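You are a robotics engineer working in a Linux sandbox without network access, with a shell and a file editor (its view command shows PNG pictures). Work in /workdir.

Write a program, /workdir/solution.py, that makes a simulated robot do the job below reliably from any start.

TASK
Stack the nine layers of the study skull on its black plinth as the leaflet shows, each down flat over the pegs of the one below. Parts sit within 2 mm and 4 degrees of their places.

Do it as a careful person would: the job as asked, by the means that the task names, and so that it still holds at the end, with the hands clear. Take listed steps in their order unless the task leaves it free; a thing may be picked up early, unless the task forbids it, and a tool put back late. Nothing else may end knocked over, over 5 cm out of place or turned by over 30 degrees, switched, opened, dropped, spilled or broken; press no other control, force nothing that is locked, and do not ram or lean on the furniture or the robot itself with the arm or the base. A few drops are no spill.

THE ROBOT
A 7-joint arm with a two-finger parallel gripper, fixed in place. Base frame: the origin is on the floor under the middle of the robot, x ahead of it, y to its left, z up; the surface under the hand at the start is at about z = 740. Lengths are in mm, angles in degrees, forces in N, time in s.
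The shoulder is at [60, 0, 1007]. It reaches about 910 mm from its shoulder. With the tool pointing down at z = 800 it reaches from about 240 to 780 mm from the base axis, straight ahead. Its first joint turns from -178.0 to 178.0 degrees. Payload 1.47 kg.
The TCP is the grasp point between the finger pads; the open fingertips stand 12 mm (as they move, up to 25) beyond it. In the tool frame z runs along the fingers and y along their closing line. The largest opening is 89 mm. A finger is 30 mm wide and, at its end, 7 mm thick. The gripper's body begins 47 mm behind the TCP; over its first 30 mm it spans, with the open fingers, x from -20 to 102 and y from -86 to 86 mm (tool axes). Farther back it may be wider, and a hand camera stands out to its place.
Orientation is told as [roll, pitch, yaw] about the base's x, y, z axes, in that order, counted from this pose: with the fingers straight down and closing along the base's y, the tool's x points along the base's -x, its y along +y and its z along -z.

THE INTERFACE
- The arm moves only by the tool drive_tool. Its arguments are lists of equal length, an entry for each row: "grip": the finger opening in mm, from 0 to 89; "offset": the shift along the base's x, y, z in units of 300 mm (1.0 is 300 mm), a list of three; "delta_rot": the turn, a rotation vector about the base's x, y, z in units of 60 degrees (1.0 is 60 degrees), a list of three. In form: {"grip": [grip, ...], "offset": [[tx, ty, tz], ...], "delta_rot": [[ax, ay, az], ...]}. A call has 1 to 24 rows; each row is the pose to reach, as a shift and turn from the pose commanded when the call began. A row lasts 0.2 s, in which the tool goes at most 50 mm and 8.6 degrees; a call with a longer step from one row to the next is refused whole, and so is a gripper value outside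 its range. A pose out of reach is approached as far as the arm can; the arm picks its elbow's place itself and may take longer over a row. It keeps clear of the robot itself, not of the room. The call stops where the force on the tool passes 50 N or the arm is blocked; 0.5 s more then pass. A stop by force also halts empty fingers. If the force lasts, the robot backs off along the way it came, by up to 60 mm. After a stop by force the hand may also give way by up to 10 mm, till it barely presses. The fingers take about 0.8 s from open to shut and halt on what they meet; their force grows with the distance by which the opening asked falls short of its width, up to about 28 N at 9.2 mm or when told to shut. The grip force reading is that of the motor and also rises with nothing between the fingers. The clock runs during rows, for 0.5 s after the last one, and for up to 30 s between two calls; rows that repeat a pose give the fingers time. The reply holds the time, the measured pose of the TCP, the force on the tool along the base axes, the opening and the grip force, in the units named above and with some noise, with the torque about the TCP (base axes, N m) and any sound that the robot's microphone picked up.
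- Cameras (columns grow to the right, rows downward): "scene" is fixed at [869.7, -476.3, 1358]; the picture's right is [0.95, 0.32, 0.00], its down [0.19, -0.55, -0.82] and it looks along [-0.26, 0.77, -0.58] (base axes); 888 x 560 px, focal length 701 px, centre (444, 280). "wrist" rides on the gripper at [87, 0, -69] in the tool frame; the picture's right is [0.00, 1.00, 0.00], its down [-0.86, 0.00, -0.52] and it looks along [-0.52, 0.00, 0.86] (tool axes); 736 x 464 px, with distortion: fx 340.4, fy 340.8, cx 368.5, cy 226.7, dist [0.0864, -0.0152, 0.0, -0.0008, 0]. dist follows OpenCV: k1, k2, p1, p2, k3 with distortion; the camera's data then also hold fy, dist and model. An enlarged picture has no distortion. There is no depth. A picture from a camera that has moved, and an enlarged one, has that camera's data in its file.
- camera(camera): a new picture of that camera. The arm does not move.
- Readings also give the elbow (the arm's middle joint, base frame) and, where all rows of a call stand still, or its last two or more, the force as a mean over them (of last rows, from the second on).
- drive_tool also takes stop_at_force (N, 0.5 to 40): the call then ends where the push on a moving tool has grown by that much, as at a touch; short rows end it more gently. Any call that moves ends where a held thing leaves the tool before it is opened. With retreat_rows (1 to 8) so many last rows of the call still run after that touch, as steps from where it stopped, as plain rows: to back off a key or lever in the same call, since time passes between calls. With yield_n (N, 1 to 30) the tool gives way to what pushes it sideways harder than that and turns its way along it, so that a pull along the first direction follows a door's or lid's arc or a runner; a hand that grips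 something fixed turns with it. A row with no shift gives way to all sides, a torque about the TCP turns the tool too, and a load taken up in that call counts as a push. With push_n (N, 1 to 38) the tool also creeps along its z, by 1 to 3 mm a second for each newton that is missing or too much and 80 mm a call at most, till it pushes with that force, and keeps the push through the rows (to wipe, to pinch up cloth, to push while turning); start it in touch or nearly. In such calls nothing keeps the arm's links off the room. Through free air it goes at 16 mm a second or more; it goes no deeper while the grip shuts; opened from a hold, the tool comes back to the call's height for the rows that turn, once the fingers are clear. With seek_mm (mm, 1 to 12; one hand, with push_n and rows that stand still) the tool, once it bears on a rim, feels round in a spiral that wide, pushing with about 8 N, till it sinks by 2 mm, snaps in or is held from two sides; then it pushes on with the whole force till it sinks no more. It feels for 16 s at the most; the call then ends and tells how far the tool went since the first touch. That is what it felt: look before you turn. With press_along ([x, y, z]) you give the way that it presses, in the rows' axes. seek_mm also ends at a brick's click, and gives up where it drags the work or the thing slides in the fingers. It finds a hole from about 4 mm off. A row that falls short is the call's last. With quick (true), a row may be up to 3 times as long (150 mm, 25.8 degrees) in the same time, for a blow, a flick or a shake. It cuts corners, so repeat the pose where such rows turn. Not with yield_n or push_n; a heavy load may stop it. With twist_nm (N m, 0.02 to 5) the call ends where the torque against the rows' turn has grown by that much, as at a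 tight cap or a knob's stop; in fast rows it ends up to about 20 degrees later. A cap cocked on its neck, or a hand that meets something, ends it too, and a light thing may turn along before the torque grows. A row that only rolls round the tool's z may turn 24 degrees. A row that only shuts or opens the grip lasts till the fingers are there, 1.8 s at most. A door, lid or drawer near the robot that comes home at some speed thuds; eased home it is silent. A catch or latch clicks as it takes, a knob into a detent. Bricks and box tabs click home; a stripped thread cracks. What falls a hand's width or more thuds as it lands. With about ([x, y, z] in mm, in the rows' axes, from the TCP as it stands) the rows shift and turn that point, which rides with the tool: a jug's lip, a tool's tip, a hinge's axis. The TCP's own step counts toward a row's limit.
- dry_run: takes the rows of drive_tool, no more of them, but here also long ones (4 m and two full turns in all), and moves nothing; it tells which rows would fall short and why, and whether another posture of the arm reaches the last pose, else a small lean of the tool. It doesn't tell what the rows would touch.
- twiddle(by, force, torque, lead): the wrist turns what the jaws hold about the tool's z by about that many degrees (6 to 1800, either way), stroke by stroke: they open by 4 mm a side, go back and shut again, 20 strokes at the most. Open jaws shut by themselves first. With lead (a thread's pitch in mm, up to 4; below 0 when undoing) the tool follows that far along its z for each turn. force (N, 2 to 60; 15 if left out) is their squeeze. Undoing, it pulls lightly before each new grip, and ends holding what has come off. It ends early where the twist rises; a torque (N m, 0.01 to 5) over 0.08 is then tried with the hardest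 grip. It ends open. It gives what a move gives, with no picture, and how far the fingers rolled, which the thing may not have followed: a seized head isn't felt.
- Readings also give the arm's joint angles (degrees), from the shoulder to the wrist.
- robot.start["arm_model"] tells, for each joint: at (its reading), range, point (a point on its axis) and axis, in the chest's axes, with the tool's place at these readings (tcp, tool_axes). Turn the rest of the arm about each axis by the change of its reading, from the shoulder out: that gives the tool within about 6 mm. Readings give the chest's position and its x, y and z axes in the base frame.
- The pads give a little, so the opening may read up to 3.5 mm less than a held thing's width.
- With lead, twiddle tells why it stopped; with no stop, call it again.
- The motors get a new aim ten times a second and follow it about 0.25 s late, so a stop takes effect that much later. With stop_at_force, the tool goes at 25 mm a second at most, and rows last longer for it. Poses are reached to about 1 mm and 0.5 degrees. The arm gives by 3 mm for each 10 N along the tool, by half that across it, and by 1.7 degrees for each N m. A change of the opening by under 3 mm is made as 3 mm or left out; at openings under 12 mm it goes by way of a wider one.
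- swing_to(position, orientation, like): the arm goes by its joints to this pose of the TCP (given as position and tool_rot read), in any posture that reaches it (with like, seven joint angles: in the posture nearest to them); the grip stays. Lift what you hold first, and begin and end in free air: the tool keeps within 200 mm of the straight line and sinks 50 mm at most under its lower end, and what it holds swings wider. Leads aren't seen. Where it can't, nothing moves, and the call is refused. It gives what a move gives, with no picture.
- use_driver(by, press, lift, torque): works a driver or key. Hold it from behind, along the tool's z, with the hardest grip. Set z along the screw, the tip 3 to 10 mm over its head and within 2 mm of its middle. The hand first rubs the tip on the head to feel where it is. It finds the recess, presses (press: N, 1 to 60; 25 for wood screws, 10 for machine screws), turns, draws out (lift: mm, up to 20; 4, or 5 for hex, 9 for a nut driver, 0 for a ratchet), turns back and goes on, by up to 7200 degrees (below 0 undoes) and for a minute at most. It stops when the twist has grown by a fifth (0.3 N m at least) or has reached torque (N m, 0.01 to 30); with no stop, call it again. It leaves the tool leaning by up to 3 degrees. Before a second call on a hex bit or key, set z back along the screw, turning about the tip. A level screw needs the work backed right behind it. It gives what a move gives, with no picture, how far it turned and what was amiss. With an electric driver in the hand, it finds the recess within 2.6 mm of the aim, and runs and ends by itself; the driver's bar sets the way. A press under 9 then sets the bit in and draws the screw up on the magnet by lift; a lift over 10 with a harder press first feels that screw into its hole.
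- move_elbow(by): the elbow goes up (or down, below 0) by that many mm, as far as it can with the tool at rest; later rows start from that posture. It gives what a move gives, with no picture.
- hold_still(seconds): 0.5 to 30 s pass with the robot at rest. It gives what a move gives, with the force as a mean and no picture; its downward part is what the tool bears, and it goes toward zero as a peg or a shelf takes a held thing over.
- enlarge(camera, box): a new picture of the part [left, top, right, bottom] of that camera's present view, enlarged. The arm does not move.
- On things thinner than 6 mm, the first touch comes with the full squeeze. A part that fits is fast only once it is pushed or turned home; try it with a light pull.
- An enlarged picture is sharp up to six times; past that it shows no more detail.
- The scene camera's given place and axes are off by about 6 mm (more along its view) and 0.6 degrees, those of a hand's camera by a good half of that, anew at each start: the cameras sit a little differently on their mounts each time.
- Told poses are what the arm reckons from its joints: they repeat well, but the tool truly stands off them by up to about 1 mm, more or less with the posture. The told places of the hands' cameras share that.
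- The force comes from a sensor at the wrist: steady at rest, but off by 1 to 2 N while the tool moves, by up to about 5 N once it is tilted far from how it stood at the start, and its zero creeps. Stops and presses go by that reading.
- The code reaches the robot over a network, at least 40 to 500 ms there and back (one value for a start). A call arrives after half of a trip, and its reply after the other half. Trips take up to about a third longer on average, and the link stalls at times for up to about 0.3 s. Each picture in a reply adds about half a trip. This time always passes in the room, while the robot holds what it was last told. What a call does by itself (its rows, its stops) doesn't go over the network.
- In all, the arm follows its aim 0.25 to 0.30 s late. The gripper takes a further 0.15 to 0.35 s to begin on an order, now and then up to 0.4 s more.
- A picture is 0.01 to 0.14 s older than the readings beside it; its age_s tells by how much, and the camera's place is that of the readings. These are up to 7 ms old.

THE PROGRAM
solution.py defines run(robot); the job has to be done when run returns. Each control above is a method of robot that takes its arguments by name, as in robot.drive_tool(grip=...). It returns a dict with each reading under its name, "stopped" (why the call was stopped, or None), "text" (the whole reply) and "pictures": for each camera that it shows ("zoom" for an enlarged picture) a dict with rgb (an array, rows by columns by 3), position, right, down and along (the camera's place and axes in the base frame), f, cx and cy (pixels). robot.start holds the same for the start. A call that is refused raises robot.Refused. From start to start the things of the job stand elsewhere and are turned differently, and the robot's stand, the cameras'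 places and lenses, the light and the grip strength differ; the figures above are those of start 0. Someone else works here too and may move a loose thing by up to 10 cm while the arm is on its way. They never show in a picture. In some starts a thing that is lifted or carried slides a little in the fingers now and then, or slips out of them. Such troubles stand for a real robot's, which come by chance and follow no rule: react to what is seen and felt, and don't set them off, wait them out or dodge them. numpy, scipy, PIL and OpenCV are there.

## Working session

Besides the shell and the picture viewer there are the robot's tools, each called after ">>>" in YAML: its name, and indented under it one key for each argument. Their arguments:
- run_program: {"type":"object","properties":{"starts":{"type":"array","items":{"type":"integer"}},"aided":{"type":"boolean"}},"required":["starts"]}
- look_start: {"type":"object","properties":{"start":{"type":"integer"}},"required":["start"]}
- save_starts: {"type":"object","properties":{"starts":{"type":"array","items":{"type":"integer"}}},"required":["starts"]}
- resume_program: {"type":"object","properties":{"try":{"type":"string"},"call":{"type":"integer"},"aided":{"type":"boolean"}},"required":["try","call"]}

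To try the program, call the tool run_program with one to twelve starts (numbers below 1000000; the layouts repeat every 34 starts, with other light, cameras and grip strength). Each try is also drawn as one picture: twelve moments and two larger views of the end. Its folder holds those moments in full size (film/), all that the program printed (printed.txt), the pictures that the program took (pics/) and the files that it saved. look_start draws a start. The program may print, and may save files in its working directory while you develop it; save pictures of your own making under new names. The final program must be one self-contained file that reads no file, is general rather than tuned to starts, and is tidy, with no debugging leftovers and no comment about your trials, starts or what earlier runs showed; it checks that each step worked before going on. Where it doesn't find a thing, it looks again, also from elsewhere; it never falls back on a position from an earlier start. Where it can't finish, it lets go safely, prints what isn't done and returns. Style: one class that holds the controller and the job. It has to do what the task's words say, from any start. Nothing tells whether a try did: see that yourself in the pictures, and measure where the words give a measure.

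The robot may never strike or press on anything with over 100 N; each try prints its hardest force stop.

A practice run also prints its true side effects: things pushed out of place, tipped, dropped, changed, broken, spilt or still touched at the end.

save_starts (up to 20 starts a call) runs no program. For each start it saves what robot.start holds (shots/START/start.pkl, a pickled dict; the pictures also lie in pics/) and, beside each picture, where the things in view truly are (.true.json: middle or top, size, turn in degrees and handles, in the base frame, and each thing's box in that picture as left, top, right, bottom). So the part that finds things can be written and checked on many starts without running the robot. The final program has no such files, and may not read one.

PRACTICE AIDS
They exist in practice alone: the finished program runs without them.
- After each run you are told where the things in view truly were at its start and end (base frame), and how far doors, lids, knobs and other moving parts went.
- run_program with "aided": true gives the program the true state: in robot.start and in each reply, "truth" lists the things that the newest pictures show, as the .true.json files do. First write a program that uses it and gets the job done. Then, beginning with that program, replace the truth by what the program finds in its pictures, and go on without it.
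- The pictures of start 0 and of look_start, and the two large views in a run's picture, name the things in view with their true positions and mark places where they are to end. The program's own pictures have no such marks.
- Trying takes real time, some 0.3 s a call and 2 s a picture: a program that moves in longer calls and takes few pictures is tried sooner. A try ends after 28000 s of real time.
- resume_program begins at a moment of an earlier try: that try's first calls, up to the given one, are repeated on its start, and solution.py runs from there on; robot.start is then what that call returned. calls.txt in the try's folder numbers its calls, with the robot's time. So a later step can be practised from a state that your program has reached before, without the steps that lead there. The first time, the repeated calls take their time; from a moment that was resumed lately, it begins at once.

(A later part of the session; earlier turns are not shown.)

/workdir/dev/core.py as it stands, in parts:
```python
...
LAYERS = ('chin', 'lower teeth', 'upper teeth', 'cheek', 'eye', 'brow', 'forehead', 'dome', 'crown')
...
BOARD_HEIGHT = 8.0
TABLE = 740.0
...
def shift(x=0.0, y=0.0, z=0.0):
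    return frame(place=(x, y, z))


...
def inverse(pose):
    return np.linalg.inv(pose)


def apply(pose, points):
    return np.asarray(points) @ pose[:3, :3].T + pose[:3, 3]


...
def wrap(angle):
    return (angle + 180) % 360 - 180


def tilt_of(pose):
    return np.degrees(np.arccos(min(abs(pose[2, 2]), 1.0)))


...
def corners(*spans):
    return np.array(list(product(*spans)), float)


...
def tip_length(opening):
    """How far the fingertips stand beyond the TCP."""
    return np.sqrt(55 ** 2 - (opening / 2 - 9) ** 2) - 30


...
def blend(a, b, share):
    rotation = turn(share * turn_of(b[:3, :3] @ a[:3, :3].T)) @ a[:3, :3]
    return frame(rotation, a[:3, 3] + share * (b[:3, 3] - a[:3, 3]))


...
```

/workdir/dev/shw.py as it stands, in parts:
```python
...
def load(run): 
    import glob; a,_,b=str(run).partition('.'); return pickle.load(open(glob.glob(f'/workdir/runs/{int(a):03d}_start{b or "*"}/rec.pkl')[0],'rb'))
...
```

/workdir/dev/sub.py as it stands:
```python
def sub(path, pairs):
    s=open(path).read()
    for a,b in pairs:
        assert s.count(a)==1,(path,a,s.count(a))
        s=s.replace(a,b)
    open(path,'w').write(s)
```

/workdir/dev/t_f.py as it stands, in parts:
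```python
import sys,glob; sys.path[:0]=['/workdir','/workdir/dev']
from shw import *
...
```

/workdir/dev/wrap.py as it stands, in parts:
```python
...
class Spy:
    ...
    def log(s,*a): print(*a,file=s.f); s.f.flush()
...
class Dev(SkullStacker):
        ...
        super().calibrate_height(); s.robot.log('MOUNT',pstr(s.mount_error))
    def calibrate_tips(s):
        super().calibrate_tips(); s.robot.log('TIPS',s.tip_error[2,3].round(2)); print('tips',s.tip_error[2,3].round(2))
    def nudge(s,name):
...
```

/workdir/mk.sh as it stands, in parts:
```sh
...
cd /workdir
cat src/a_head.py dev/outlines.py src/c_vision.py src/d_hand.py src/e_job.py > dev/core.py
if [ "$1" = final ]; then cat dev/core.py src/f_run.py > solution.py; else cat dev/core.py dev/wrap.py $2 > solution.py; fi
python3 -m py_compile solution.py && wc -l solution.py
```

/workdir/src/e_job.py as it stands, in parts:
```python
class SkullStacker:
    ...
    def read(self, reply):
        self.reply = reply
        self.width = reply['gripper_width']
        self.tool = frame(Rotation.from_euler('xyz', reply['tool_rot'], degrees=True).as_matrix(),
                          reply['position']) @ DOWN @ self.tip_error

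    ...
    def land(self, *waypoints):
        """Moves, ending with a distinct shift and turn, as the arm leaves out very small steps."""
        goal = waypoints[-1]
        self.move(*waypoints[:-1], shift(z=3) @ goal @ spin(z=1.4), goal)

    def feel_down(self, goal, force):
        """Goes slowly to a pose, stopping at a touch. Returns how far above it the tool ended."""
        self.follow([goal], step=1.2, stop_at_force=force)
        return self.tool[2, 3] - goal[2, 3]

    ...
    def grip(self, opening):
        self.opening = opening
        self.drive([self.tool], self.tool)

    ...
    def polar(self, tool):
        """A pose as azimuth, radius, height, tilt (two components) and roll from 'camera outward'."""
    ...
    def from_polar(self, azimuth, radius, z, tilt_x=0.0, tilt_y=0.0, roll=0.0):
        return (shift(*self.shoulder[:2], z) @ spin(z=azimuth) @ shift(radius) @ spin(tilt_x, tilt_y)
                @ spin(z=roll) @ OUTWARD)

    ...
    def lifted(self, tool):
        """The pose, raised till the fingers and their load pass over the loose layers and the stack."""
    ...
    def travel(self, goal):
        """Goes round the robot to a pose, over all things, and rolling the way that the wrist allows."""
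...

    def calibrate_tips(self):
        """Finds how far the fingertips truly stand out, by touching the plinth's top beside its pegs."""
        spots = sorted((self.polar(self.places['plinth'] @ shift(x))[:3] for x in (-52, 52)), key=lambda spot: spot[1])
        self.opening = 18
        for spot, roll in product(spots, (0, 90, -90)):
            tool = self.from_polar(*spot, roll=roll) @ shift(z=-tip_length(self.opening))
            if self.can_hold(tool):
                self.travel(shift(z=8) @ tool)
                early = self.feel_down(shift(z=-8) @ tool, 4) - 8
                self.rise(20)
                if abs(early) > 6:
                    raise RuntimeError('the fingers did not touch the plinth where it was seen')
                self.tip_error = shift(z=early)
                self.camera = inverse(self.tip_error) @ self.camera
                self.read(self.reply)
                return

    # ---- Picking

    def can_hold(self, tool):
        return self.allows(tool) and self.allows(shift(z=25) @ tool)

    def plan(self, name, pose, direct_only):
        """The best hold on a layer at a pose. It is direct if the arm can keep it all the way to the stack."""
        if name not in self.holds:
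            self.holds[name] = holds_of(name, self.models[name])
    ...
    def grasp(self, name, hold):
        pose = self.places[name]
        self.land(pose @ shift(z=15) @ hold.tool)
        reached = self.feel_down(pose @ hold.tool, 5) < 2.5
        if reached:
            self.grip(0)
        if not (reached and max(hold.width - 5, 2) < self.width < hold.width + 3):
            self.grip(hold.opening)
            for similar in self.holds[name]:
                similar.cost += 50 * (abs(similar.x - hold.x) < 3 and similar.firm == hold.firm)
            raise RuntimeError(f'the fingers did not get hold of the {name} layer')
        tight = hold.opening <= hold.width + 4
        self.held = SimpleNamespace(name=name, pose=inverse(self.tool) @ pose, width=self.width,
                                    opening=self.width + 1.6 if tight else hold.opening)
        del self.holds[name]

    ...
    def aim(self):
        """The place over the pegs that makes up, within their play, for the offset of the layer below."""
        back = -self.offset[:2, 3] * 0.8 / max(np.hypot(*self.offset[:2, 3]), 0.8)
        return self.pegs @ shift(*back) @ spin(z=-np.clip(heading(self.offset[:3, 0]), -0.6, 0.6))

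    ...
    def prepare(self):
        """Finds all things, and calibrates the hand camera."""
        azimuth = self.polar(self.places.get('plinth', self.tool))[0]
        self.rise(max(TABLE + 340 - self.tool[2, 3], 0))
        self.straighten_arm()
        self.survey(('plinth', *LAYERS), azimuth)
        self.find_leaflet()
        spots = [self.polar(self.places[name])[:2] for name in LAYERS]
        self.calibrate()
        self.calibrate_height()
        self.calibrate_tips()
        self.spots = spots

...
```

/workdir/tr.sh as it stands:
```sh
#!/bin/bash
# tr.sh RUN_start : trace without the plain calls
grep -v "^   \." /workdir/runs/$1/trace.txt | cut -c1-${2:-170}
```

>>> run_program:
  starts: [12,26,1,0,29,9,27,30]
  aided: true

```text
start 12: the program ran to its end; ended at 448 s after 225 calls; force stops 0; side effects: none; picture: runs/018_start12/film.png
truly, at the start (base frame, mm): skull plinth middle [361.0, -228.0, 751.0], turned -86.0 degrees; chin layer middle [379.0, -405.0, 757.0], turned -92.0 degrees; lower teeth layer middle [558.0, -84.0, 757.0], turned -31.0 degrees; upper teeth layer middle [584.0, -544.0, 757.0], turned 179.0 degrees; cheek layer middle [555.0, -411.0, 757.0], turned -92.0 degrees; eye layer middle [418.0, -24.0, 757.0], turned -5.0 degrees; brow layer middle [371.0, -523.0, 757.0], turned -92.0 degrees; forehead layer middle [606.0, 130.0, 754.0], turned -93.0 degrees; dome layer middle [308.0, 59.0, 756.0], turned -90.0 degrees; crown layer middle [415.0, 164.0, 754.0], turned -71.0 degrees; skull board middle [430.0, 0.0, 744.0], turned -90.0 degrees; skull leaflet middle [767.0, -315.0, 873.0], turned -93.0 degrees
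truly, at the end (base frame, mm): skull plinth middle [306.0, -271.0, 751.0], turned -86.0 degrees; chin layer middle [305.0, -271.0, 765.0], turned -85.0 degrees; lower teeth layer middle [313.0, -270.0, 776.0], turned -85.0 degrees; upper teeth layer middle [318.0, -270.0, 787.0], turned -86.0 degrees; cheek layer middle [323.0, -270.0, 799.0], turned -85.0 degrees; eye layer middle [326.0, -269.0, 810.0], turned -85.0 degrees; brow layer middle [324.0, -269.0, 821.0], turned -85.0 degrees; forehead layer middle [327.0, -270.0, 832.0], turned -84.0 degrees; dome layer middle [324.0, -270.0, 842.0], turned -84.0 degrees; crown layer middle [317.0, -270.0, 860.0], turned -84.0 degrees; layer board middle [465.0, -467.0, 744.0], turned -92.0 degrees; skull board middle [430.0, 0.0, 744.0], turned -90.0 degrees
tips 0.0
Trouble: the stack is not where it was.
All nine layers are stacked.
real 468 calls 225 clock 448.0 offsets [[-0.2,-0.2],[-0.0,-0.3],[-0.5,0.6],[-0.4,-0.2],[0.6,-0.2],[-0.3,0.5],[-0.5,0.1],[0.4,-0.6],[0.7,0.8]]

start 26: the program ran to its end; ended at 428 s after 209 calls; force stops 0; side effects: none; picture: runs/018_start26/film.png
truly, at the start (base frame, mm): skull plinth middle [533.0, -147.0, 751.0], turned -93.0 degrees; chin layer middle [392.0, -311.0, 757.0], turned -90.0 degrees; lower teeth layer middle [588.0, 55.0, 757.0], turned -98.0 degrees; upper teeth layer middle [640.0, -459.0, 757.0], turned 174.0 degrees; cheek layer middle [615.0, -317.0, 757.0], turned -92.0 degrees; eye layer middle [409.0, 26.0, 757.0], turned -98.0 degrees; brow layer middle [374.0, -450.0, 757.0], turned 163.0 degrees; forehead layer middle [667.0, 224.0, 757.0], turned -153.0 degrees; dome layer middle [348.0, 247.0, 756.0], turned 80.0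 degrees; crown layer middle [523.0, 210.0, 762.0], turned -165.0 degrees; skull board middle [512.0, 126.0, 744.0], turned -98.0 degrees; skull leaflet middle [840.0, -146.0, 873.0], turned -83.0 degrees; layer board middle [480.0, -370.0, 744.0], turned -90.0 degrees
truly, at the end (base frame, mm): skull plinth middle [533.0, -147.0, 751.0], turned -92.0 degrees; chin layer middle [532.0, -147.0, 765.0], turned -92.0 degrees; lower teeth layer middle [539.0, -148.0, 776.0], turned -92.0 degrees; upper teeth layer middle [544.0, -148.0, 787.0], turned -93.0 degrees; cheek layer middle [548.0, -149.0, 799.0], turned -92.0 degrees; eye layer middle [551.0, -148.0, 810.0], turned -93.0 degrees; brow layer middle [550.0, -148.0, 821.0], turned -93.0 degrees; forehead layer middle [553.0, -149.0, 832.0], turned -92.0 degrees; dome layer middle [550.0, -148.0, 842.0], turned -91.0 degrees; crown layer middle [543.0, -148.0, 860.0], turned -91.0 degrees; skull leaflet middle [840.0, -146.0, 873.0], turned -83.0 degrees; layer board middle [480.0, -370.0, 744.0], turned -90.0 degrees; skull board middle [512.0, 126.0, 744.0], turned -98.0 degrees
tips -0.2
All nine layers are stacked.
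real 445 calls 209 clock 428.1 offsets [[-0.1,-0.0],[-0.8,-0.0],[-1.2,0.5],'N',[-0.1,-0.2],[0.0,0.4],[-0.6,0.5],[-0.3,0.1],[0.2,-0.3],[0.7,-0.2],[0.5,0.2]]

start 1: the program ran to its end; ended at 479 s after 234 calls; force stops 0; side effects: none; picture: runs/018_start1/film.png
truly, at the start (base frame, mm): skull plinth middle [606.0, 258.0, 751.0], turned 128.0 degrees; chin layer middle [683.0, 75.0, 757.0], turned -44.0 degrees; lower teeth layer middle [493.0, 450.0, 757.0], turned -44.0 degrees; upper teeth layer middle [888.0, 116.0, 757.0], turned -44.0 degrees; cheek layer middle [802.0, 205.0, 757.0], turned 118.0 degrees; eye layer middle [393.0, 293.0, 757.0], turned 122.0 degrees; brow layer middle [753.0, -37.0, 757.0], turned -68.0 degrees; forehead layer middle [425.0, 593.0, 757.0], turned -123.0 degrees; dome layer middle [254.0, 387.0, 756.0], turned -164.0 degrees; crown layer middle [357.0, 485.0, 762.0], turned 32.0 degrees
truly, at the end (base frame, mm): skull plinth middle [606.0, 258.0, 751.0], turned 128.0 degrees; chin layer middle [607.0, 259.0, 765.0], turned 128.0 degrees; lower teeth layer middle [601.0, 254.0, 776.0], turned 128.0 degrees; upper teeth layer middle [597.0, 250.0, 787.0], turned 128.0 degrees; cheek layer middle [593.0, 247.0, 799.0], turned 128.0 degrees; eye layer middle [591.0, 245.0, 810.0], turned 128.0 degrees; brow layer middle [592.0, 246.0, 821.0], turned 128.0 degrees; forehead layer middle [589.0, 244.0, 832.0], turned 128.0 degrees; dome layer middle [591.0, 246.0, 842.0], turned 129.0 degrees; crown layer middle [597.0, 250.0, 860.0], turned 129.0 degrees; skull leaflet middle [833.0, 479.0, 873.0], turned -43.0 degrees; layer board middle [787.0, 97.0, 744.0], turned -44.0 degrees; skull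 board middle [390.0, 430.0, 744.0], turned -44.0 degrees
tips -2.8
All nine layers are stacked.
real 502 calls 234 clock 478.5 offsets [[-0.0,-0.3],[0.1,0.5],[0.0,0.2],[0.6,-0.7],[0.2,-0.1],[0.5,-0.5],[-1.4,-0.0],'N',[0.5,-0.5],[-1.0,-0.1],[-0.8,-0.2]]

start 0: the program ran to its end; ended at 530 s after 260 calls; force stops 0; side effects: none; picture: runs/018_start0/film.png
truly, at the start (base frame, mm): skull plinth middle [637.0, 255.0, 751.0], turned -47.0 degrees; chin layer middle [667.0, 85.0, 757.0], turned -47.0 degrees; lower teeth layer middle [512.0, 467.0, 757.0], turned -58.0 degrees; upper teeth layer middle [873.0, 115.0, 757.0], turned -47.0 degrees; cheek layer middle [796.0, 204.0, 757.0], turned -47.0 degrees; eye layer middle [387.0, 245.0, 757.0], turned 46.0 degrees; brow layer middle [744.0, -4.0, 757.0], turned -47.0 degrees; forehead layer middle [430.0, 593.0, 757.0], turned -23.0 degrees; dome layer middle [215.0, 418.0, 754.0], turned -77.0 degrees; crown layer middle [340.0, 515.0, 762.0], turned 30.0 degrees; skull board middle [392.0, 415.0, 744.0], turned -43.0 degrees; layer board middle [771.0, 101.0, 744.0], turned -47.0 degrees
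truly, at the end (base frame, mm): skull plinth middle [703.0, 290.0, 751.0], turned -46.0 degrees; chin layer middle [702.0, 289.0, 765.0], turned -46.0 degrees; lower teeth layer middle [707.0, 295.0, 776.0], turned -46.0 degrees; upper teeth layer middle [711.0, 298.0, 787.0], turned -46.0 degrees; cheek layer middle [715.0, 301.0, 799.0], turned -46.0 degrees; eye layer middle [716.0, 304.0, 810.0], turned -46.0 degrees; brow layer middle [715.0, 303.0, 821.0], turned -46.0 degrees; forehead layer middle [718.0, 305.0, 832.0], turned -46.0 degrees; dome layer middle [715.0, 302.0, 842.0], turned -46.0 degrees; crown layer middle [710.0, 298.0, 860.0], turned -46.0 degrees; skull leaflet middle [818.0, 498.0, 873.0], turned -40.0 degrees; layer board middle [771.0, 101.0, 744.0], turned -47.0 degrees; skull board middle [392.0, 415.0, 744.0], turned -43.0 degrees
Trouble: the fingers did not touch the plinth where it was seen.
tips 0.3
Trouble: the forehead layer has slipped out of the fingers.
Trouble: the forehead layer has slipped out of the fingers.
Trouble: the forehead layer has slipped out of the fingers.
All nine layers are stacked.
real 531 calls 260 clock 530.2 offsets [[0.2,-0.4],[-0.7,0.5],[-0.6,-0.2],[0.3,-0.3],[-0.5,0.5],[-0.8,0.0],[-0.3,0.0],[0.3,0.1],[0.8,-0.4]]

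start 29: the program ran to its end; ended at 492 s after 232 calls; force stops 0; side effects: none; picture: runs/018_start29/film.png
truly, at the start (base frame, mm): skull plinth middle [390.0, -95.0, 751.0], turned 92.0 degrees; chin layer middle [319.0, -256.0, 757.0], turned 96.0 degrees; lower teeth layer middle [594.0, 103.0, 757.0], turned 16.0 degrees; upper teeth layer middle [550.0, -389.0, 757.0], turned 8.0 degrees; cheek layer middle [522.0, -255.0, 757.0], turned -89.0 degrees; eye layer middle [323.0, 69.0, 757.0], turned 121.0 degrees; brow layer middle [349.0, -408.0, 757.0], turned -110.0 degrees; forehead layer middle [527.0, 266.0, 757.0], turned 165.0 degrees; dome layer middle [306.0, 217.0, 756.0], turned -90.0 degrees; crown layer middle [339.0, 309.0, 754.0], turned -65.0 degrees; layer board middle [435.0, -315.0, 744.0], turned -89.0 degrees
truly, at the end (base frame, mm): skull plinth middle [390.0, -95.0, 751.0], turned 92.0 degrees; chin layer middle [391.0, -95.0, 765.0], turned 92.0 degrees; lower teeth layer middle [383.0, -95.0, 776.0], turned 92.0 degrees; upper teeth layer middle [378.0, -95.0, 787.0], turned 92.0 degrees; cheek layer middle [374.0, -95.0, 799.0], turned 92.0 degrees; eye layer middle [371.0, -96.0, 810.0], turned 92.0 degrees; brow layer middle [371.0, -96.0, 821.0], turned 92.0 degrees; forehead layer middle [369.0, -95.0, 832.0], turned 92.0 degrees; dome layer middle [372.0, -95.0, 842.0], turned 92.0 degrees; crown layer middle [379.0, -95.0, 860.0], turned 93.0 degrees; layer board middle [435.0, -315.0, 744.0], turned -89.0 degrees; skull board middle [428.0, 157.0, 744.0], turned -90.0 degrees
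tips -0.2
All nine layers are stacked.
real 481 calls 232 clock 492.4 offsets [[-0.5,-0.4],[-0.4,-0.3],[0.7,0.4],[-0.9,-0.1],[-0.3,0.5],[0.6,-0.5],[-0.2,-0.6],[-0.1,-0.3],[0.4,0.4]]

start 9: the program ran to its end; ended at 505 s after 245 calls; force stops 0; side effects: none; picture: runs/018_start9/film.png
truly, at the start (base frame, mm): skull plinth middle [480.0, -231.0, 751.0], turned 169.0 degrees; chin layer middle [392.0, -411.0, 757.0], turned -90.0 degrees; lower teeth layer middle [610.0, -69.0, 757.0], turned -80.0 degrees; upper teeth layer middle [548.0, -561.0, 757.0], turned -160.0 degrees; cheek layer middle [568.0, -411.0, 757.0], turned -90.0 degrees; eye layer middle [392.0, -59.0, 757.0], turned -90.0 degrees; brow layer middle [383.0, -548.0, 757.0], turned 129.0 degrees; forehead layer middle [613.0, 118.0, 757.0], turned 134.0 degrees; dome layer middle [358.0, 59.0, 756.0], turned -90.0 degrees; crown layer middle [489.0, 151.0, 754.0], turned -68.0 degrees; layer board middle [480.0, -470.0, 744.0], turned -90.0 degrees
truly, at the end (base frame, mm): skull plinth middle [480.0, -231.0, 751.0], turned 169.0 degrees; chin layer middle [480.0, -229.0, 765.0], turned 169.0 degrees; lower teeth layer middle [479.0, -237.0, 776.0], turned 169.0 degrees; upper teeth layer middle [478.0, -242.0, 787.0], turned 169.0 degrees; cheek layer middle [477.0, -246.0, 799.0], turned 169.0 degrees; eye layer middle [477.0, -250.0, 810.0], turned 169.0 degrees; brow layer middle [478.0, -248.0, 821.0], turned 169.0 degrees; forehead layer middle [476.0, -251.0, 832.0], turned 169.0 degrees; dome layer middle [477.0, -248.0, 842.0], turned 168.0 degrees; crown layer middle [478.0, -241.0, 860.0], turned 168.0 degrees; layer board middle [480.0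, -470.0, 744.0], turned -90.0 degrees; skull board middle [480.0, 0.0, 744.0], turned -90.0 degrees; skull leaflet middle [807.0, -144.0, 873.0], turned -91.0 degrees
tips 0.2
Trouble: the lower teeth layer has slipped out of the fingers.
Trouble: the forehead layer has slipped out of the fingers.
All nine layers are stacked.
real 502 calls 245 clock 504.6 offsets [[-0.3,-0.3],[-1.3,-0.3],'N',[0.1,-0.1],[-0.1,-0.5],[-0.3,0.4],[-0.1,-0.2],[-0.3,-0.4],[-0.0,-0.4],[-0.1,-0.7],[0.1,-0.5]]

start 27: the program ran to its end; ended at 473 s after 226 calls; force stops 0; side effects: none; picture: runs/018_start27/film.png
truly, at the start (base frame, mm): skull plinth middle [520.0, 146.0, 751.0], turned 129.0 degrees; chin layer middle [643.0, 60.0, 757.0], turned -49.0 degrees; lower teeth layer middle [479.0, 399.0, 757.0], turned -47.0 degrees; upper teeth layer middle [850.0, 84.0, 757.0], turned -49.0 degrees; cheek layer middle [776.0, 175.0, 757.0], turned -49.0 degrees; eye layer middle [392.0, 278.0, 757.0], turned 46.0 degrees; brow layer middle [730.0, -54.0, 757.0], turned 150.0 degrees; forehead layer middle [392.0, 582.0, 755.0], turned 33.0 degrees; dome layer middle [246.0, 344.0, 756.0], turned -47.0 degrees; layer board middle [748.0, 73.0, 744.0], turned -49.0 degrees
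truly, at the end (base frame, mm): skull plinth middle [520.0, 146.0, 751.0], turned 129.0 degrees; chin layer middle [521.0, 147.0, 765.0], turned 129.0 degrees; lower teeth layer middle [515.0, 142.0, 776.0], turned 129.0 degrees; upper teeth layer middle [511.0, 139.0, 787.0], turned 129.0 degrees; cheek layer middle [507.0, 136.0, 799.0], turned 129.0 degrees; eye layer middle [505.0, 134.0, 810.0], turned 129.0 degrees; brow layer middle [506.0, 134.0, 821.0], turned 129.0 degrees; forehead layer middle [504.0, 132.0, 832.0], turned 129.0 degrees; dome layer middle [507.0, 134.0, 842.0], turned 129.0 degrees; crown layer middle [512.0, 139.0, 860.0], turned 130.0 degrees; layer board middle [748.0, 73.0, 744.0], turned -49.0 degrees; skull board middle [375.0, 384.0, 744.0], turned -47.0 degrees
tips 0.1
All nine layers are stacked.
real 464 calls 226 clock 473.3 offsets [[0.1,-0.1],[-0.1,0.3],[-0.2,-0.2],[0.3,0.1],[-0.1,0.4],[0.5,-0.2],[0.6,0.1],[-0.3,0.1],[0.1,-0.5]]

start 30: the program ran to its end; ended at 464 s after 212 calls; force stops 0; side effects: none; picture: runs/018_start30/film.png
truly, at the start (base frame, mm): skull plinth middle [570.0, 303.0, 751.0], turned 144.0 degrees; chin layer middle [568.0, 57.0, 757.0], turned -45.0 degrees; lower teeth layer middle [451.0, 421.0, 757.0], turned 160.0 degrees; upper teeth layer middle [852.0, 134.0, 757.0], turned 21.0 degrees; cheek layer middle [692.0, 182.0, 757.0], turned -45.0 degrees; eye layer middle [244.0, 330.0, 757.0], turned 71.0 degrees; brow layer middle [647.0, -55.0, 757.0], turned 43.0 degrees; forehead layer middle [416.0, 629.0, 754.0], turned 1.0 degrees; dome layer middle [147.0, 424.0, 754.0], turned -36.0 degrees; crown layer middle [275.0, 514.0, 762.0], turned 80.0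 degrees; skull board middle [337.0, 424.0, 744.0], turned -45.0 degrees; yellow t-shirt middle [175.0, 718.0, 775.0], its own corners (two of the hem, then the upper outer ends) [[115.0, 743.0, 741.0], [184.0, 740.0, 741.0], [240.0, 637.0, 742.0], [164.0, 673.0, 741.0]], the middle of its top edge [172.0, 692.0, 817.0], 17% lying open
truly, at the end (base frame, mm): skull plinth middle [570.0, 303.0, 751.0], turned 144.0 degrees; chin layer middle [571.0, 304.0, 765.0], turned 144.0 degrees; lower teeth layer middle [566.0, 298.0, 776.0], turned 144.0 degrees; upper teeth layer middle [563.0, 294.0, 787.0], turned 144.0 degrees; cheek layer middle [561.0, 290.0, 799.0], turned 144.0 degrees; eye layer middle [559.0, 287.0, 810.0], turned 144.0 degrees; brow layer middle [560.0, 288.0, 821.0], turned 144.0 degrees; forehead layer middle [558.0, 286.0, 832.0], turned 144.0 degrees; dome layer middle [560.0, 288.0, 842.0], turned 145.0 degrees; crown layer middle [564.0, 294.0, 860.0], turned 146.0 degrees; skull leaflet middle [712.0, 490.0, 873.0], turned -38.0 degrees; layer board middle [672.0, 78.0, 744.0], turned -45.0 degrees; skull board middle [337.0, 424.0, 744.0], turned -45.0 degrees
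tips 0.9
All nine layers are stacked.
real 477 calls 212 clock 463.5 offsets [[-0.1,-0.3],[0.1,-0.2],[0.8,-0.1],[-0.7,0.7],[0.4,0.4],[-0.2,0.4],[0.3,0.1],[-0.0,-0.1],[-0.5,0.0]]
```

```bash
cd /workdir; grep -n "T moved plinth" runs/018_*/trace.txt; echo; grep -B14 -A3 "T moved plinth" runs/018_start12/trace.txt | cut -c1-230; echo; grep -B10 -A12 "T moved plinth" runs/018_start0/trace.txt | cut -c1-230
```

```text
runs/018_start0/trace.txt:27:   T moved plinth [637.0, 255.0, 751.0] -47.0 -> [703.0, 290.0, 751.0] -46.0 0
runs/018_start12/trace.txt:38:   T moved plinth [361.0, -228.0, 751.0] -86.0 -> [306.0, -271.0, 751.0] -86.0 0

 M 1 sight lower teeth sup 0.96 sc 0.96 vs guess [-1.92, -0.56, -0.15][0.17, 0.09, -0.0] z 744.32 tilt 0.33
   . 24 drive 18 67.2 [562.3, -72.7, 829.3] [-0.1, -0.2, 36.7] F [-0.1, -0.5, -0.4] w 88.7 ff 0.0 q [20, 20, -30, 118, 14, 45, 125]  mean force: [0.03, -0.34, -0.42]
 M 2 sight lower teeth sup 0.95 sc 0.95 vs guess [-3.91, 3.74, 0.34][0.09, -0.06, -0.02] z 744.66 tilt 0.23
   . 26 drive 22 72.5 [588.8, -100.7, 847.9] [0.1, 0.1, 175.6] F [-0.3, 0.0, 0.1] w 88.7 ff 0.2 q [-3, 21, -8, 110, 4, 49, -9]  
   . 27 drive 11 75.3 [596.5, -110.3, 854.4] [0.2, 0.1, -138.3] F [0.0, -0.4, -0.1] w 88.7 ff 0.1 q [-10, 22, -2, 108, 1, 50, -54]  mean force: [0.09, -0.25, -0.08]
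 M 3 sight lower teeth sup 0.97 sc 0.97 vs guess [7.85, 1.58, -0.14][0.01, -0.13, -0.03] z 744.48 tilt 0.13
   . 29 drive 18 79.8 [562.5, -73.3, 828.7] [-0.1, 0.0, -52.9] F [0.1, -0.4, -0.2] w 88.7 ff 0.0 q [-20, 18, 12, 118, -6, 44, -131]  mean force: [0.22, -0.38, -0.1]
 M 4 sight lower teeth sup 0.97 sc 0.97 vs guess [-4.45, 3.04, -0.02][0.23, -0.17, -0.02] z 744.47 tilt 0.16
MOUNT [3.29, -2.01, 0.0][0.01, 0.35, -0.04]
   . 31 drive 22 85.0 [381.3, -222.1, 893.8] [-0.3, 9.8, -177.8] F [0.2, -0.3, -0.2] w 88.7 ff 0.0 q [-34, -14, -3, 147, 9, 40, -46]  
   . 32 drive 3 86.3 [382.0, -222.5, 891.2] [0.0, 9.9, -176.5] F [0.2, -0.3, -0.2] w 88.7 ff 0.0 q [-34, -14, -4, 147, 9, 40, -47]  mean force: [0.37, -0.47, -0.13]
 M 5 calibrate_height plinth sup 0.90 sc 0.90 vs guess [7.01, 2.45, -8.69][-0.19, 0.11, 0.5] z 752.09 tilt 0.22
MOUNT [3.29, -2.01, -3.91][0.01, 0.35, -0.04]
   . 34 drive 14 90.9 [317.6, -230.1, 788.8] [-0.2, 0.1, 138.2] F [0.2, -0.4, -0.1] w 18.0 ff 0.0 q [-42, -2, 0, 154, 0, 28, 0]  mean force: [0.3, -0.52, -0.27]
   T moved plinth [361.0, -228.0, 751.0] -86.0 -> [306.0, -271.0, 751.0] -86.0 0
   . 35 drive 16 93.5 [318.4, -229.3, 781.0] [-0.2, 0.1, 138.2] F [-1.0, 0.0, 3.7] w 18.0 ff 0.1 q [-42, -1, 0, 155, 0, 26, 0] stopped in row 10: the force on the tool changed by as much as was asked; the commanded pose now lies o
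 feel_down left 8.0 xy [0.34 0.46]
   . 36 drive 4 94.9 [318.1, -229.8, 801.4] [0.2, 0.2, 138.2] F [0.3, -0.4, -0.3] w 18.0 ff 0.0 q [-42, -5, 0, 154, 0, 30, 1]  mean force: [0.17, -0.35, -0.13]

   . 16 drive 11 44.7 [445.0, 231.6, 854.5] [0.0, 0.1, -94.9] F [0.1, -0.1, 0.0] w 88.8 ff 0.0 q [-15, 8, 46, 131, -8, 44, -48]  mean force: [-0.1, 0.2, 0.04]
 M 3 sight eye sup 0.98 sc 0.98 vs guess [4.8, -3.95, 0.39][-0.32, 0.02, 0.05] z 743.38 tilt 0.22
   . 18 drive 18 49.3 [395.4, 236.8, 829.0] [0.0, 0.0, -9.6] F [0.2, 0.2, 0.1] w 88.8 ff 0.1 q [-20, 4, 54, 140, -5, 38, -132]  mean force: [0.06, 0.16, -0.07]
 M 4 sight eye sup 0.93 sc 0.93 vs guess [-0.47, 4.39, -0.39][0.11, -0.06, -0.01] z 742.97 tilt 0.13
MOUNT [2.71, -1.12, -0.0][-0.14, 0.02, 0.24]
   . 20 drive 22 54.7 [644.5, 261.5, 883.5] [0.0, 10.0, -137.1] F [-0.1, 0.1, -0.1] w 88.8 ff 0.0 q [4, 33, 24, 92, -12, 49, -12]  
   . 21 drive 4 56.2 [644.8, 262.0, 883.4] [-0.1, 10.1, -137.0] F [0.0, 0.1, -0.3] w 88.8 ff 0.0 q [4, 33, 24, 92, -12, 49, -12]  mean force: [0.0, 0.09, -0.19]
 M 5 calibrate_height plinth sup 0.90 sc 0.90 vs guess [-2.27, -0.2, -2.23][-0.03, -0.17, -0.36] z 751.08 tilt 0.17
MOUNT [2.71, -1.12, -4.92][-0.14, 0.02, 0.24]
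   . 23 drive 10 59.9 [603.7, 224.3, 788.5] [0.1, -0.1, -157.4] F [-0.3, 0.3, 0.1] w 17.7 ff 0.0 q [9, 36, 16, 98, -13, 47, 8]  mean force: [-0.02, 0.21, 0.07]
   T moved plinth [637.0, 255.0, 751.0] -47.0 -> [703.0, 290.0, 751.0] -46.0 0
   . 24 drive 15 63.6 [603.8, 224.9, 772.9] [0.2, -0.1, -157.4] F [0.1, 0.2, 0.1] w 17.7 ff 0.0 q [9, 38, 16, 98, -14, 46, 9]  mean force: [0.02, 0.13, -0.07]
 feel_down left -0.1 xy [0.05 0.08]
   . 25 drive 4 65.1 [603.9, 224.9, 793.2] [0.2, -0.1, -157.4] F [-0.1, 0.0, 0.0] w 17.7 ff 0.1 q [9, 36, 16, 98, -13, 48, 8]  mean force: [-0.01, 0.12, -0.07]
TROUBLE
   . 26 drive 6 67.0 [603.6, 225.3, 818.5] [0.1, -0.1, -157.4] F [-0.2, 0.5, -0.3] w 17.7 ff 0.1 q [8, 34, 17, 98, -12, 51, 8]  mean force: [-0.07, 0.17, -0.07]
   . 27 drive 16 70.9 [603.1, 225.4, 1079.4] [0.1, -0.1, -157.4] F [0.0, 0.3, -0.2] w 17.7 ff 0.0 q [10, 25, 18, 66, -8, 90, 4]  mean force: [-0.04, 0.18, 0.18]
   . 28 drive 11 74.7 [470.8, 182.8, 1140.4] [-0.4, 40.3, -156.3] F [-0.1, 0.0, 0.0] w 88.8 ff 0.1 q [6, -35, 14, 136, 17, 38, -12]  mean force: [-0.08, 0.12, -0.2]
SURVEY {'plint': 0.73, 'chin': 0.94, 'lower': 0.97, 'upper': 0.94, 'cheek': 0.97, 'eye': 0.99, 'brow': 0.94, 'foreh': 0.97, 'dome': 0.5, 'crown': 0.94}
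   . 30 drive 13 81.7 [508.1, -46.1, 1140.0] [0.2, 33.7, 174.4] F [0.3, 0.3, 0.0] w 88.8 ff 0.0 q [-13, -30, 6, 130, 5, 46, -4]  mean force: [0.13, 0.17, -0.09]
SURVEY {'plint': 0.8, 'chin': 0.94, 'lower': 0.97, 'upper': 0.94, 'cheek': 0.97, 'eye': 0.99, 'brow': 0.94, 'foreh': 0.97, 'dome': 0.5, 'crown': 0.94}
   . 32 drive 20 87.4 [323.7, 364.8, 1140.0] [-0.2, 34.3, -126.3] F [-0.1, 0.1, 0.0] w 88.8 ff 0.0 q [22, -34, 24, 130, 23, 49, -17]  mean force: [0.06, -0.02, -0.15]
SURVEY {'plint': 0.8, 'chin': 0.94, 'lower': 0.97, 'upper': 0.94, 'cheek': 0.97, 'eye': 0.99, 'brow': 0.94, 'foreh': 0.97, 'dome': 0.98, 'crown': 0.94}
```

```bash
cd /workdir && ./tr.sh 018_start12 | sed -n 10,50p; grep -h -A8 "^NUDGE" <(./tr.sh 018_start26) <(./tr.sh 018_start1) <(./tr.sh 018_start9)
```

```text
 M 1 sight lower teeth sup 0.96 sc 0.96 vs guess [-1.92, -0.56, -0.15][0.17, 0.09, -0.0] z 744.32 tilt 0.33
 M 2 sight lower teeth sup 0.95 sc 0.95 vs guess [-3.91, 3.74, 0.34][0.09, -0.06, -0.02] z 744.66 tilt 0.23
 M 3 sight lower teeth sup 0.97 sc 0.97 vs guess [7.85, 1.58, -0.14][0.01, -0.13, -0.03] z 744.48 tilt 0.13
 M 4 sight lower teeth sup 0.97 sc 0.97 vs guess [-4.45, 3.04, -0.02][0.23, -0.17, -0.02] z 744.47 tilt 0.16
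MOUNT [3.29, -2.01, 0.0][0.01, 0.35, -0.04]
 M 5 calibrate_height plinth sup 0.90 sc 0.90 vs guess [7.01, 2.45, -8.69][-0.19, 0.11, 0.5] z 752.09 tilt 0.22
MOUNT [3.29, -2.01, -3.91][0.01, 0.35, -0.04]
   T moved plinth [361.0, -228.0, 751.0] -86.0 -> [306.0, -271.0, 751.0] -86.0 0
 feel_down left 8.0 xy [0.34 0.46]
TIPS 0.0
PICK chin
 M 6 sight chin sup 0.98 sc 0.98 vs guess [6.87, 6.82, 0.95][-0.01, 0.4, 0.39] z 748.43 tilt 0.21
 HOLD x 22 pitch 0 open 86 cost 0.0 firm True direct True r/roll [507.  51.]
 feel_down left 0.24 xy [-0.07 -0.26]
 M 7 measure_held chin sup 0.92 sc 0.79 vs guess [-0.4, -0.16, -0.17][0.04, -0.07, 0.15] z 815.72 tilt 0.12
 M 8 measure_stack pegs NONE
TROUBLE
SET ASIDE
 feel_down left 12.38 xy [-0.1 -0.4]
FIND STACK
SURVEY {'plint': 0.68}
PICK chin
 M 9 sight chin sup 0.98 sc 0.98 vs guess [-0.42, -0.19, -0.08][-0.23, 0.34, -0.02] z 748.30 tilt 0.27
 HOLD x 22 pitch 0 open 86 cost 0.0 firm True direct True r/roll [510.  62.]
 feel_down left -0.31 xy [ 0.53 -0.03]
 M 10 measure_held chin sup 0.94 sc 0.80 vs guess [0.33, 0.24, -0.13][0.01, -0.13, 0.07] z 813.72 tilt 5.52
 M 11 measure_stack pegs sup 0.99 sc 0.70 vs guess [6.26, 1.32, -2.42][0.02, 0.01, -0.71] z 756.13 tilt 0.02
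 M 12 measure_held chin sup 0.97 sc 0.83 vs guess [0.03, -0.3, 0.05][0.05, -0.0, 0.07] z 766.91 tilt 0.16
 feel_down left 8.43 xy [-0.11  0.34]
 M 13 is_seated chin sup 0.87 sc 0.87 vs guess [-0.53, -0.34, 0.0][-0.0, -0.0, 0.12] z 756.13 tilt 0.00
 M 14 is_seated chin sup 0.88 sc 0.88 vs guess [-0.63, -0.34, 0.27][-0.01, 0.2, 0.11] z 756.40 tilt 0.20
 M 15 is_seated plinth sup 0.92 sc 0.84 vs guess [0.21, 0.22, -0.0][-0.0, 0.0, -0.19] z 756.13 tilt 0.00
 SEATED chin True [-0.2, -0.22, 0.0][0.0, -0.0, 0.19] trim [0. 0. 0.]
PICK lower teeth
 M 16 sight lower teeth sup 1.00 sc 0.56 vs guess [0.42, -4.11, 3.7][-0.06, 0.41, 0.11] z 748.16 tilt 0.34
 HOLD x -16.5 pitch 0 open 18 cost 5.1 firm True direct True r/roll [516.  65.]
 feel_down left 0.38 xy [-0.4  -0.49]
 M 17 measure_held lower teeth sup 0.76 sc 0.28 vs guess [0.42, -0.21, -0.08][-0.14, -0.21, 0.58] z 827.22 tilt 0.53
 M 18 measure_stack chin sup 0.98 sc 0.98 vs guess [-0.05, -0.54, -0.38][0.06, 0.11, 0.1] z 755.76 tilt 0.12
 M 19 measure_held lower teeth sup 0.89 sc 0.32 vs guess [0.23, 0.22, 0.3][-0.04, 0.07, 0.08] z 778.04 tilt 0.28
 feel_down left 8.47 xy [ 0.37 -0.4 ]
NUDGE upper teeth
 feel_down left -0.08 xy [0.36 0.11]
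 M 27 measure_held upper teeth sup 0.90 sc 0.44 vs guess [-0.04, -0.02, -0.32][0.05, -0.16, 0.56] z 778.59 tilt 0.17
 nudged by [1.08, -0.79, 0.0][0.0, 0.0, -0.0]
 M 28 is_seated upper teeth sup 0.91 sc 0.91 vs guess [0.01, 0.25, -0.01][0.0, 0.0, -0.24] z 778.90 tilt 0.00
 M 29 is_seated upper teeth sup 0.90 sc 0.90 vs guess [0.16, 0.26, -0.51][0.12, -0.19, -0.24] z 778.40 tilt 0.22
 M 30 is_seated plinth sup 0.87 sc 0.64 vs guess [0.05, 0.24, -0.0][0.0, -0.0, -0.37] z 756.50 tilt 0.00
 SEATED upper teeth True [-0.05, -0.24, 0.0][-0.0, 0.0, 0.37] trim [-0.61 -0.13 -0.1 ]
PICK cheek
--
NUDGE forehead
 feel_down left 0.5 xy [-0.19 -0.46]
 M 59 measure_held forehead sup 0.86 sc 0.52 vs guess [-1.02, -0.32, -0.21][0.13, 0.15, 0.09] z 823.42 tilt 0.20
   T moved brow [591.0, 245.0, 821.0] 128.0 -> [593.0, 246.0, 821.0] 128.0 0
 nudged by [1.09, -0.72, 0.0][0.0, 0.0, 0.0]
 M 60 is_seated forehead sup 0.96 sc 0.96 vs guess [-0.51, 0.8, -0.0][0.0, -0.0, 0.15] z 823.63 tilt 0.00
 M 61 is_seated forehead sup 0.95 sc 0.95 vs guess [-0.8, 0.84, -0.63][0.18, 0.4, 0.15] z 823.00 tilt 0.43
 M 62 is_seated plinth sup 0.97 sc 0.60 vs guess [-0.52, 0.5, -0.0][0.0, 0.0, -0.51] z 756.43 tilt 0.00
 SEATED forehead True [0.52, -0.5, 0.0][-0.0, -0.0, 0.51] trim [ 0.08 -0.55 -0.02]
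--
NUDGE lower teeth
 feel_down left -0.43 xy [-0.38 -0.22]
 M 24 measure_held lower teeth sup 0.88 sc 0.32 vs guess [-0.15, 0.57, 0.56][-0.08, -0.02, 0.6] z 767.22 tilt 0.08
 nudged by [1.08, 0.36, 0.0][0.0, 0.0, 0.0]
 M 25 is_seated lower teeth sup 0.92 sc 0.92 vs guess [0.07, -0.19, 0.01][0.0, -0.0, -0.38] z 766.67 tilt 0.00
 M 26 is_seated lower teeth sup 0.93 sc 0.93 vs guess [-0.09, -0.21, 0.54][-0.03, 0.01, -0.38] z 767.21 tilt 0.03
 M 27 is_seated plinth sup 0.77 sc 0.63 vs guess [-0.13, 0.22, 0.0][-0.0, 0.0, 0.49] z 755.47 tilt 0.00
 SEATED lower teeth True [0.13, -0.13, -0.0][0.0, -0.0, -0.49] trim [ 0.29 -0.03  0.  ]
PICK upper teeth
```

```bash
cd /workdir && cat > /tmp/e2.py <<'EOF'
import sys,re; sys.path.insert(0,'/workdir/dev')
from sub import sub
s=open('src/e_job.py').read()
a=s.index("    def calibrate_tips(self):"); b=s.index("    # ---- Picking")
s=s[:a]+'''    def calibrate_tips(self, floor):
        """Finds how far the fingertips truly stand out, by lowering them on a surface whose height was seen."""
        lowest = apply(self.tool, corners((-15, 15), (0,), (tip_length(self.width),)))[:, 2].min()
        early = self.feel_down(shift(z=floor - 7 - lowest) @ self.tool, 4) - 7
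        if abs(early) < 5.5:
            self.tip_error = self.tip_error @ shift(z=early)
            self.camera = shift(z=-early) @ self.camera
            self.read(self.reply)

'''+s[b:]
open('src/e_job.py','w').write(s)
sub('src/e_job.py',[
("        self.calibrate_tips()\n",""),
("""        reached = self.feel_down(pose @ hold.tool, 5) < 2.5
""","""        if name == 'chin' and tilt_of(pose) < 1.5 and abs(pose[2, 3] - TABLE - BOARD_HEIGHT) < 3:
            self.calibrate_tips(pose[2, 3])
        reached = self.feel_down(pose @ hold.tool, 5) < 2.5
"""),
])
sub('dev/wrap.py',[("""    def calibrate_tips(s):
        super().calibrate_tips();""","""    def calibrate_tips(s,floor):
        super().calibrate_tips(floor);""")])
EOF
python3 /tmp/e2.py && cat > dev/x_fault.py <<'EOF'

# ---------------- practice-only fault injection
TROUBLES=25
def fumble(s,why):
    s.robot.log('FAULT',why,s.held.name); print('fault',why,s.held.name)
    for g in (s.held.opening+1,0):
        s.robot.drive_tool(grip=[float(g)]*2,offset=[[0,0,0]]*2,delta_rot=[[0,0,0]]*2)
    s.grip(0)
_init=Dev.__init__
def init(s,robot):
    _init(s,robot); s.rng=np.random.default_rng(int(abs(robot.start['position'][0]*10+robot.start['position'][1]*1000))+SEED)
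    s.faults=dict(zip(s.rng.permutation(9)[:NF].tolist(),s.rng.choice(KINDS,NF).tolist())); s.faults.update(FIXED); print('plan',s.faults)
Dev.__init__=init
_ms=Dev.measure_stack
def ms(s):
    f=s.faults.get(s.stacked)
    if f=='onlayer':
        del s.faults[s.stacked]
        rest=[n for n in LAYERS[s.stacked+1:] if s.polar(s.places[n])[1]<640]
        if rest:
            p=s.places[s.rng.choice(rest)]; az,r=s.polar(p)[:2]; t=s.polar(s.tool)
            s.travel(s.lifted(shift(*s.rng.uniform(-45,45,2))@s.from_polar(az,r,*t[2:]))); fumble(s,f)
    _ms(s)
    above=lambda h:shift(z=h)@s.aim()@inverse(s.held.pose)
    if f in('hover','high','edge','moved','side'): del s.faults[s.stacked]
    if f=='hover': s.land(above(30),above(11)); fumble(s,f)
    if f=='high': s.land(above(30)); fumble(s,f)
    if f=='edge': s.land(blend(s.tool,above(30),s.rng.uniform(.3,.85))); fumble(s,f)
    if f=='side': fumble(s,f)
    if f=='moved':
        a=s.rng.uniform(0,6.28); d=shift(*(s.rng.uniform(25,70)*np.array([np.cos(a),np.sin(a)])))
        s.robot.log('FAULT moved',d[:2,3]); print('fault moved',s.held.name,d[:2,3].round()); s.pegs=d@s.pegs; s.places['plinth']=d@s.places['plinth']
Dev.measure_stack=ms
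_fd=Dev.feel_down
def fd(s,goal,force):
    if force==6 and s.faults.get(s.stacked)=='slide':
        del s.faults[s.stacked]; a=s.rng.uniform(0,6.28); d=shift(*(s.rng.uniform(2,5)*np.array([np.cos(a),np.sin(a)])))
        s.robot.log('FAULT slide',d[:2,3]); print('fault slide',s.held.name,d[:2,3].round(1)); s.held.pose=inverse(s.tool)@inverse(d)@s.tool@s.held.pose; s.land(d@s.tool); goal=d@goal
    return _fd(s,goal,force)
Dev.feel_down=fd
EOF
cat > dev/mkf.sh <<'EOF'
#!/bin/bash
# mkf.sh SEED NF "kinds" "{fixed}"
cd /workdir; (echo; echo "SEED=$1; NF=$2; KINDS='$3'.split(); FIXED=${4:-dict()}"; cat dev/x_fault.py) > /tmp/xf.py; ./mk.sh dev /tmp/xf.py
EOF
chmod +x dev/mkf.sh; dev/mkf.sh 0 3 "hover high slide side moved"; python3 - <<'EOF'
import json,glob
for s in range(34):
    f=sorted(glob.glob(f'/workdir/shots/{s}/**/*.true.json',recursive=True)); o={}
    for g in f:
        d=json.load(open(g)); o.update({x['name']:x for x in (d['things'] if isinstance(d,dict) else d)})
    c=o.get('chin layer'); print(s,c and (c['foot_top_z'][0],c.get('tilt')),end='; ')
EOF
```

```text
1239 solution.py
0 (748.0, 0); 1 (748.0, 0); 2 (748.0, 0); 3 (748.0, 0); 4 (748.0, 0); 5 (748.0, 0); 6 (748.0, 0); 7 (748.0, 0); 8 (748.0, 0); 9 (748.0, 0); 10 (748.0, 0); 11 (748.0, 0); 12 (748.0, 0); 13 (748.0, 0); 14 (748.0, 0); 15 (748.0, 0); 16 (748.0, 0); 17 (748.0, 0); 18 (748.0, 0); 19 (748.0, 0); 20 (748.0, 0); 21 (748.0, 0); 22 (748.0, 0); 23 (748.0, 0); 24 (748.0, 0); 25 (748.0, 0); 26 (748.0, 0); 27 (748.0, 0); 28 (748.0, 0); 29 (748.0, 0); 30 (748.0, 0); 31 (748.0, 0); 32 (748.0, 0); 33 (748.0, 0); 
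```

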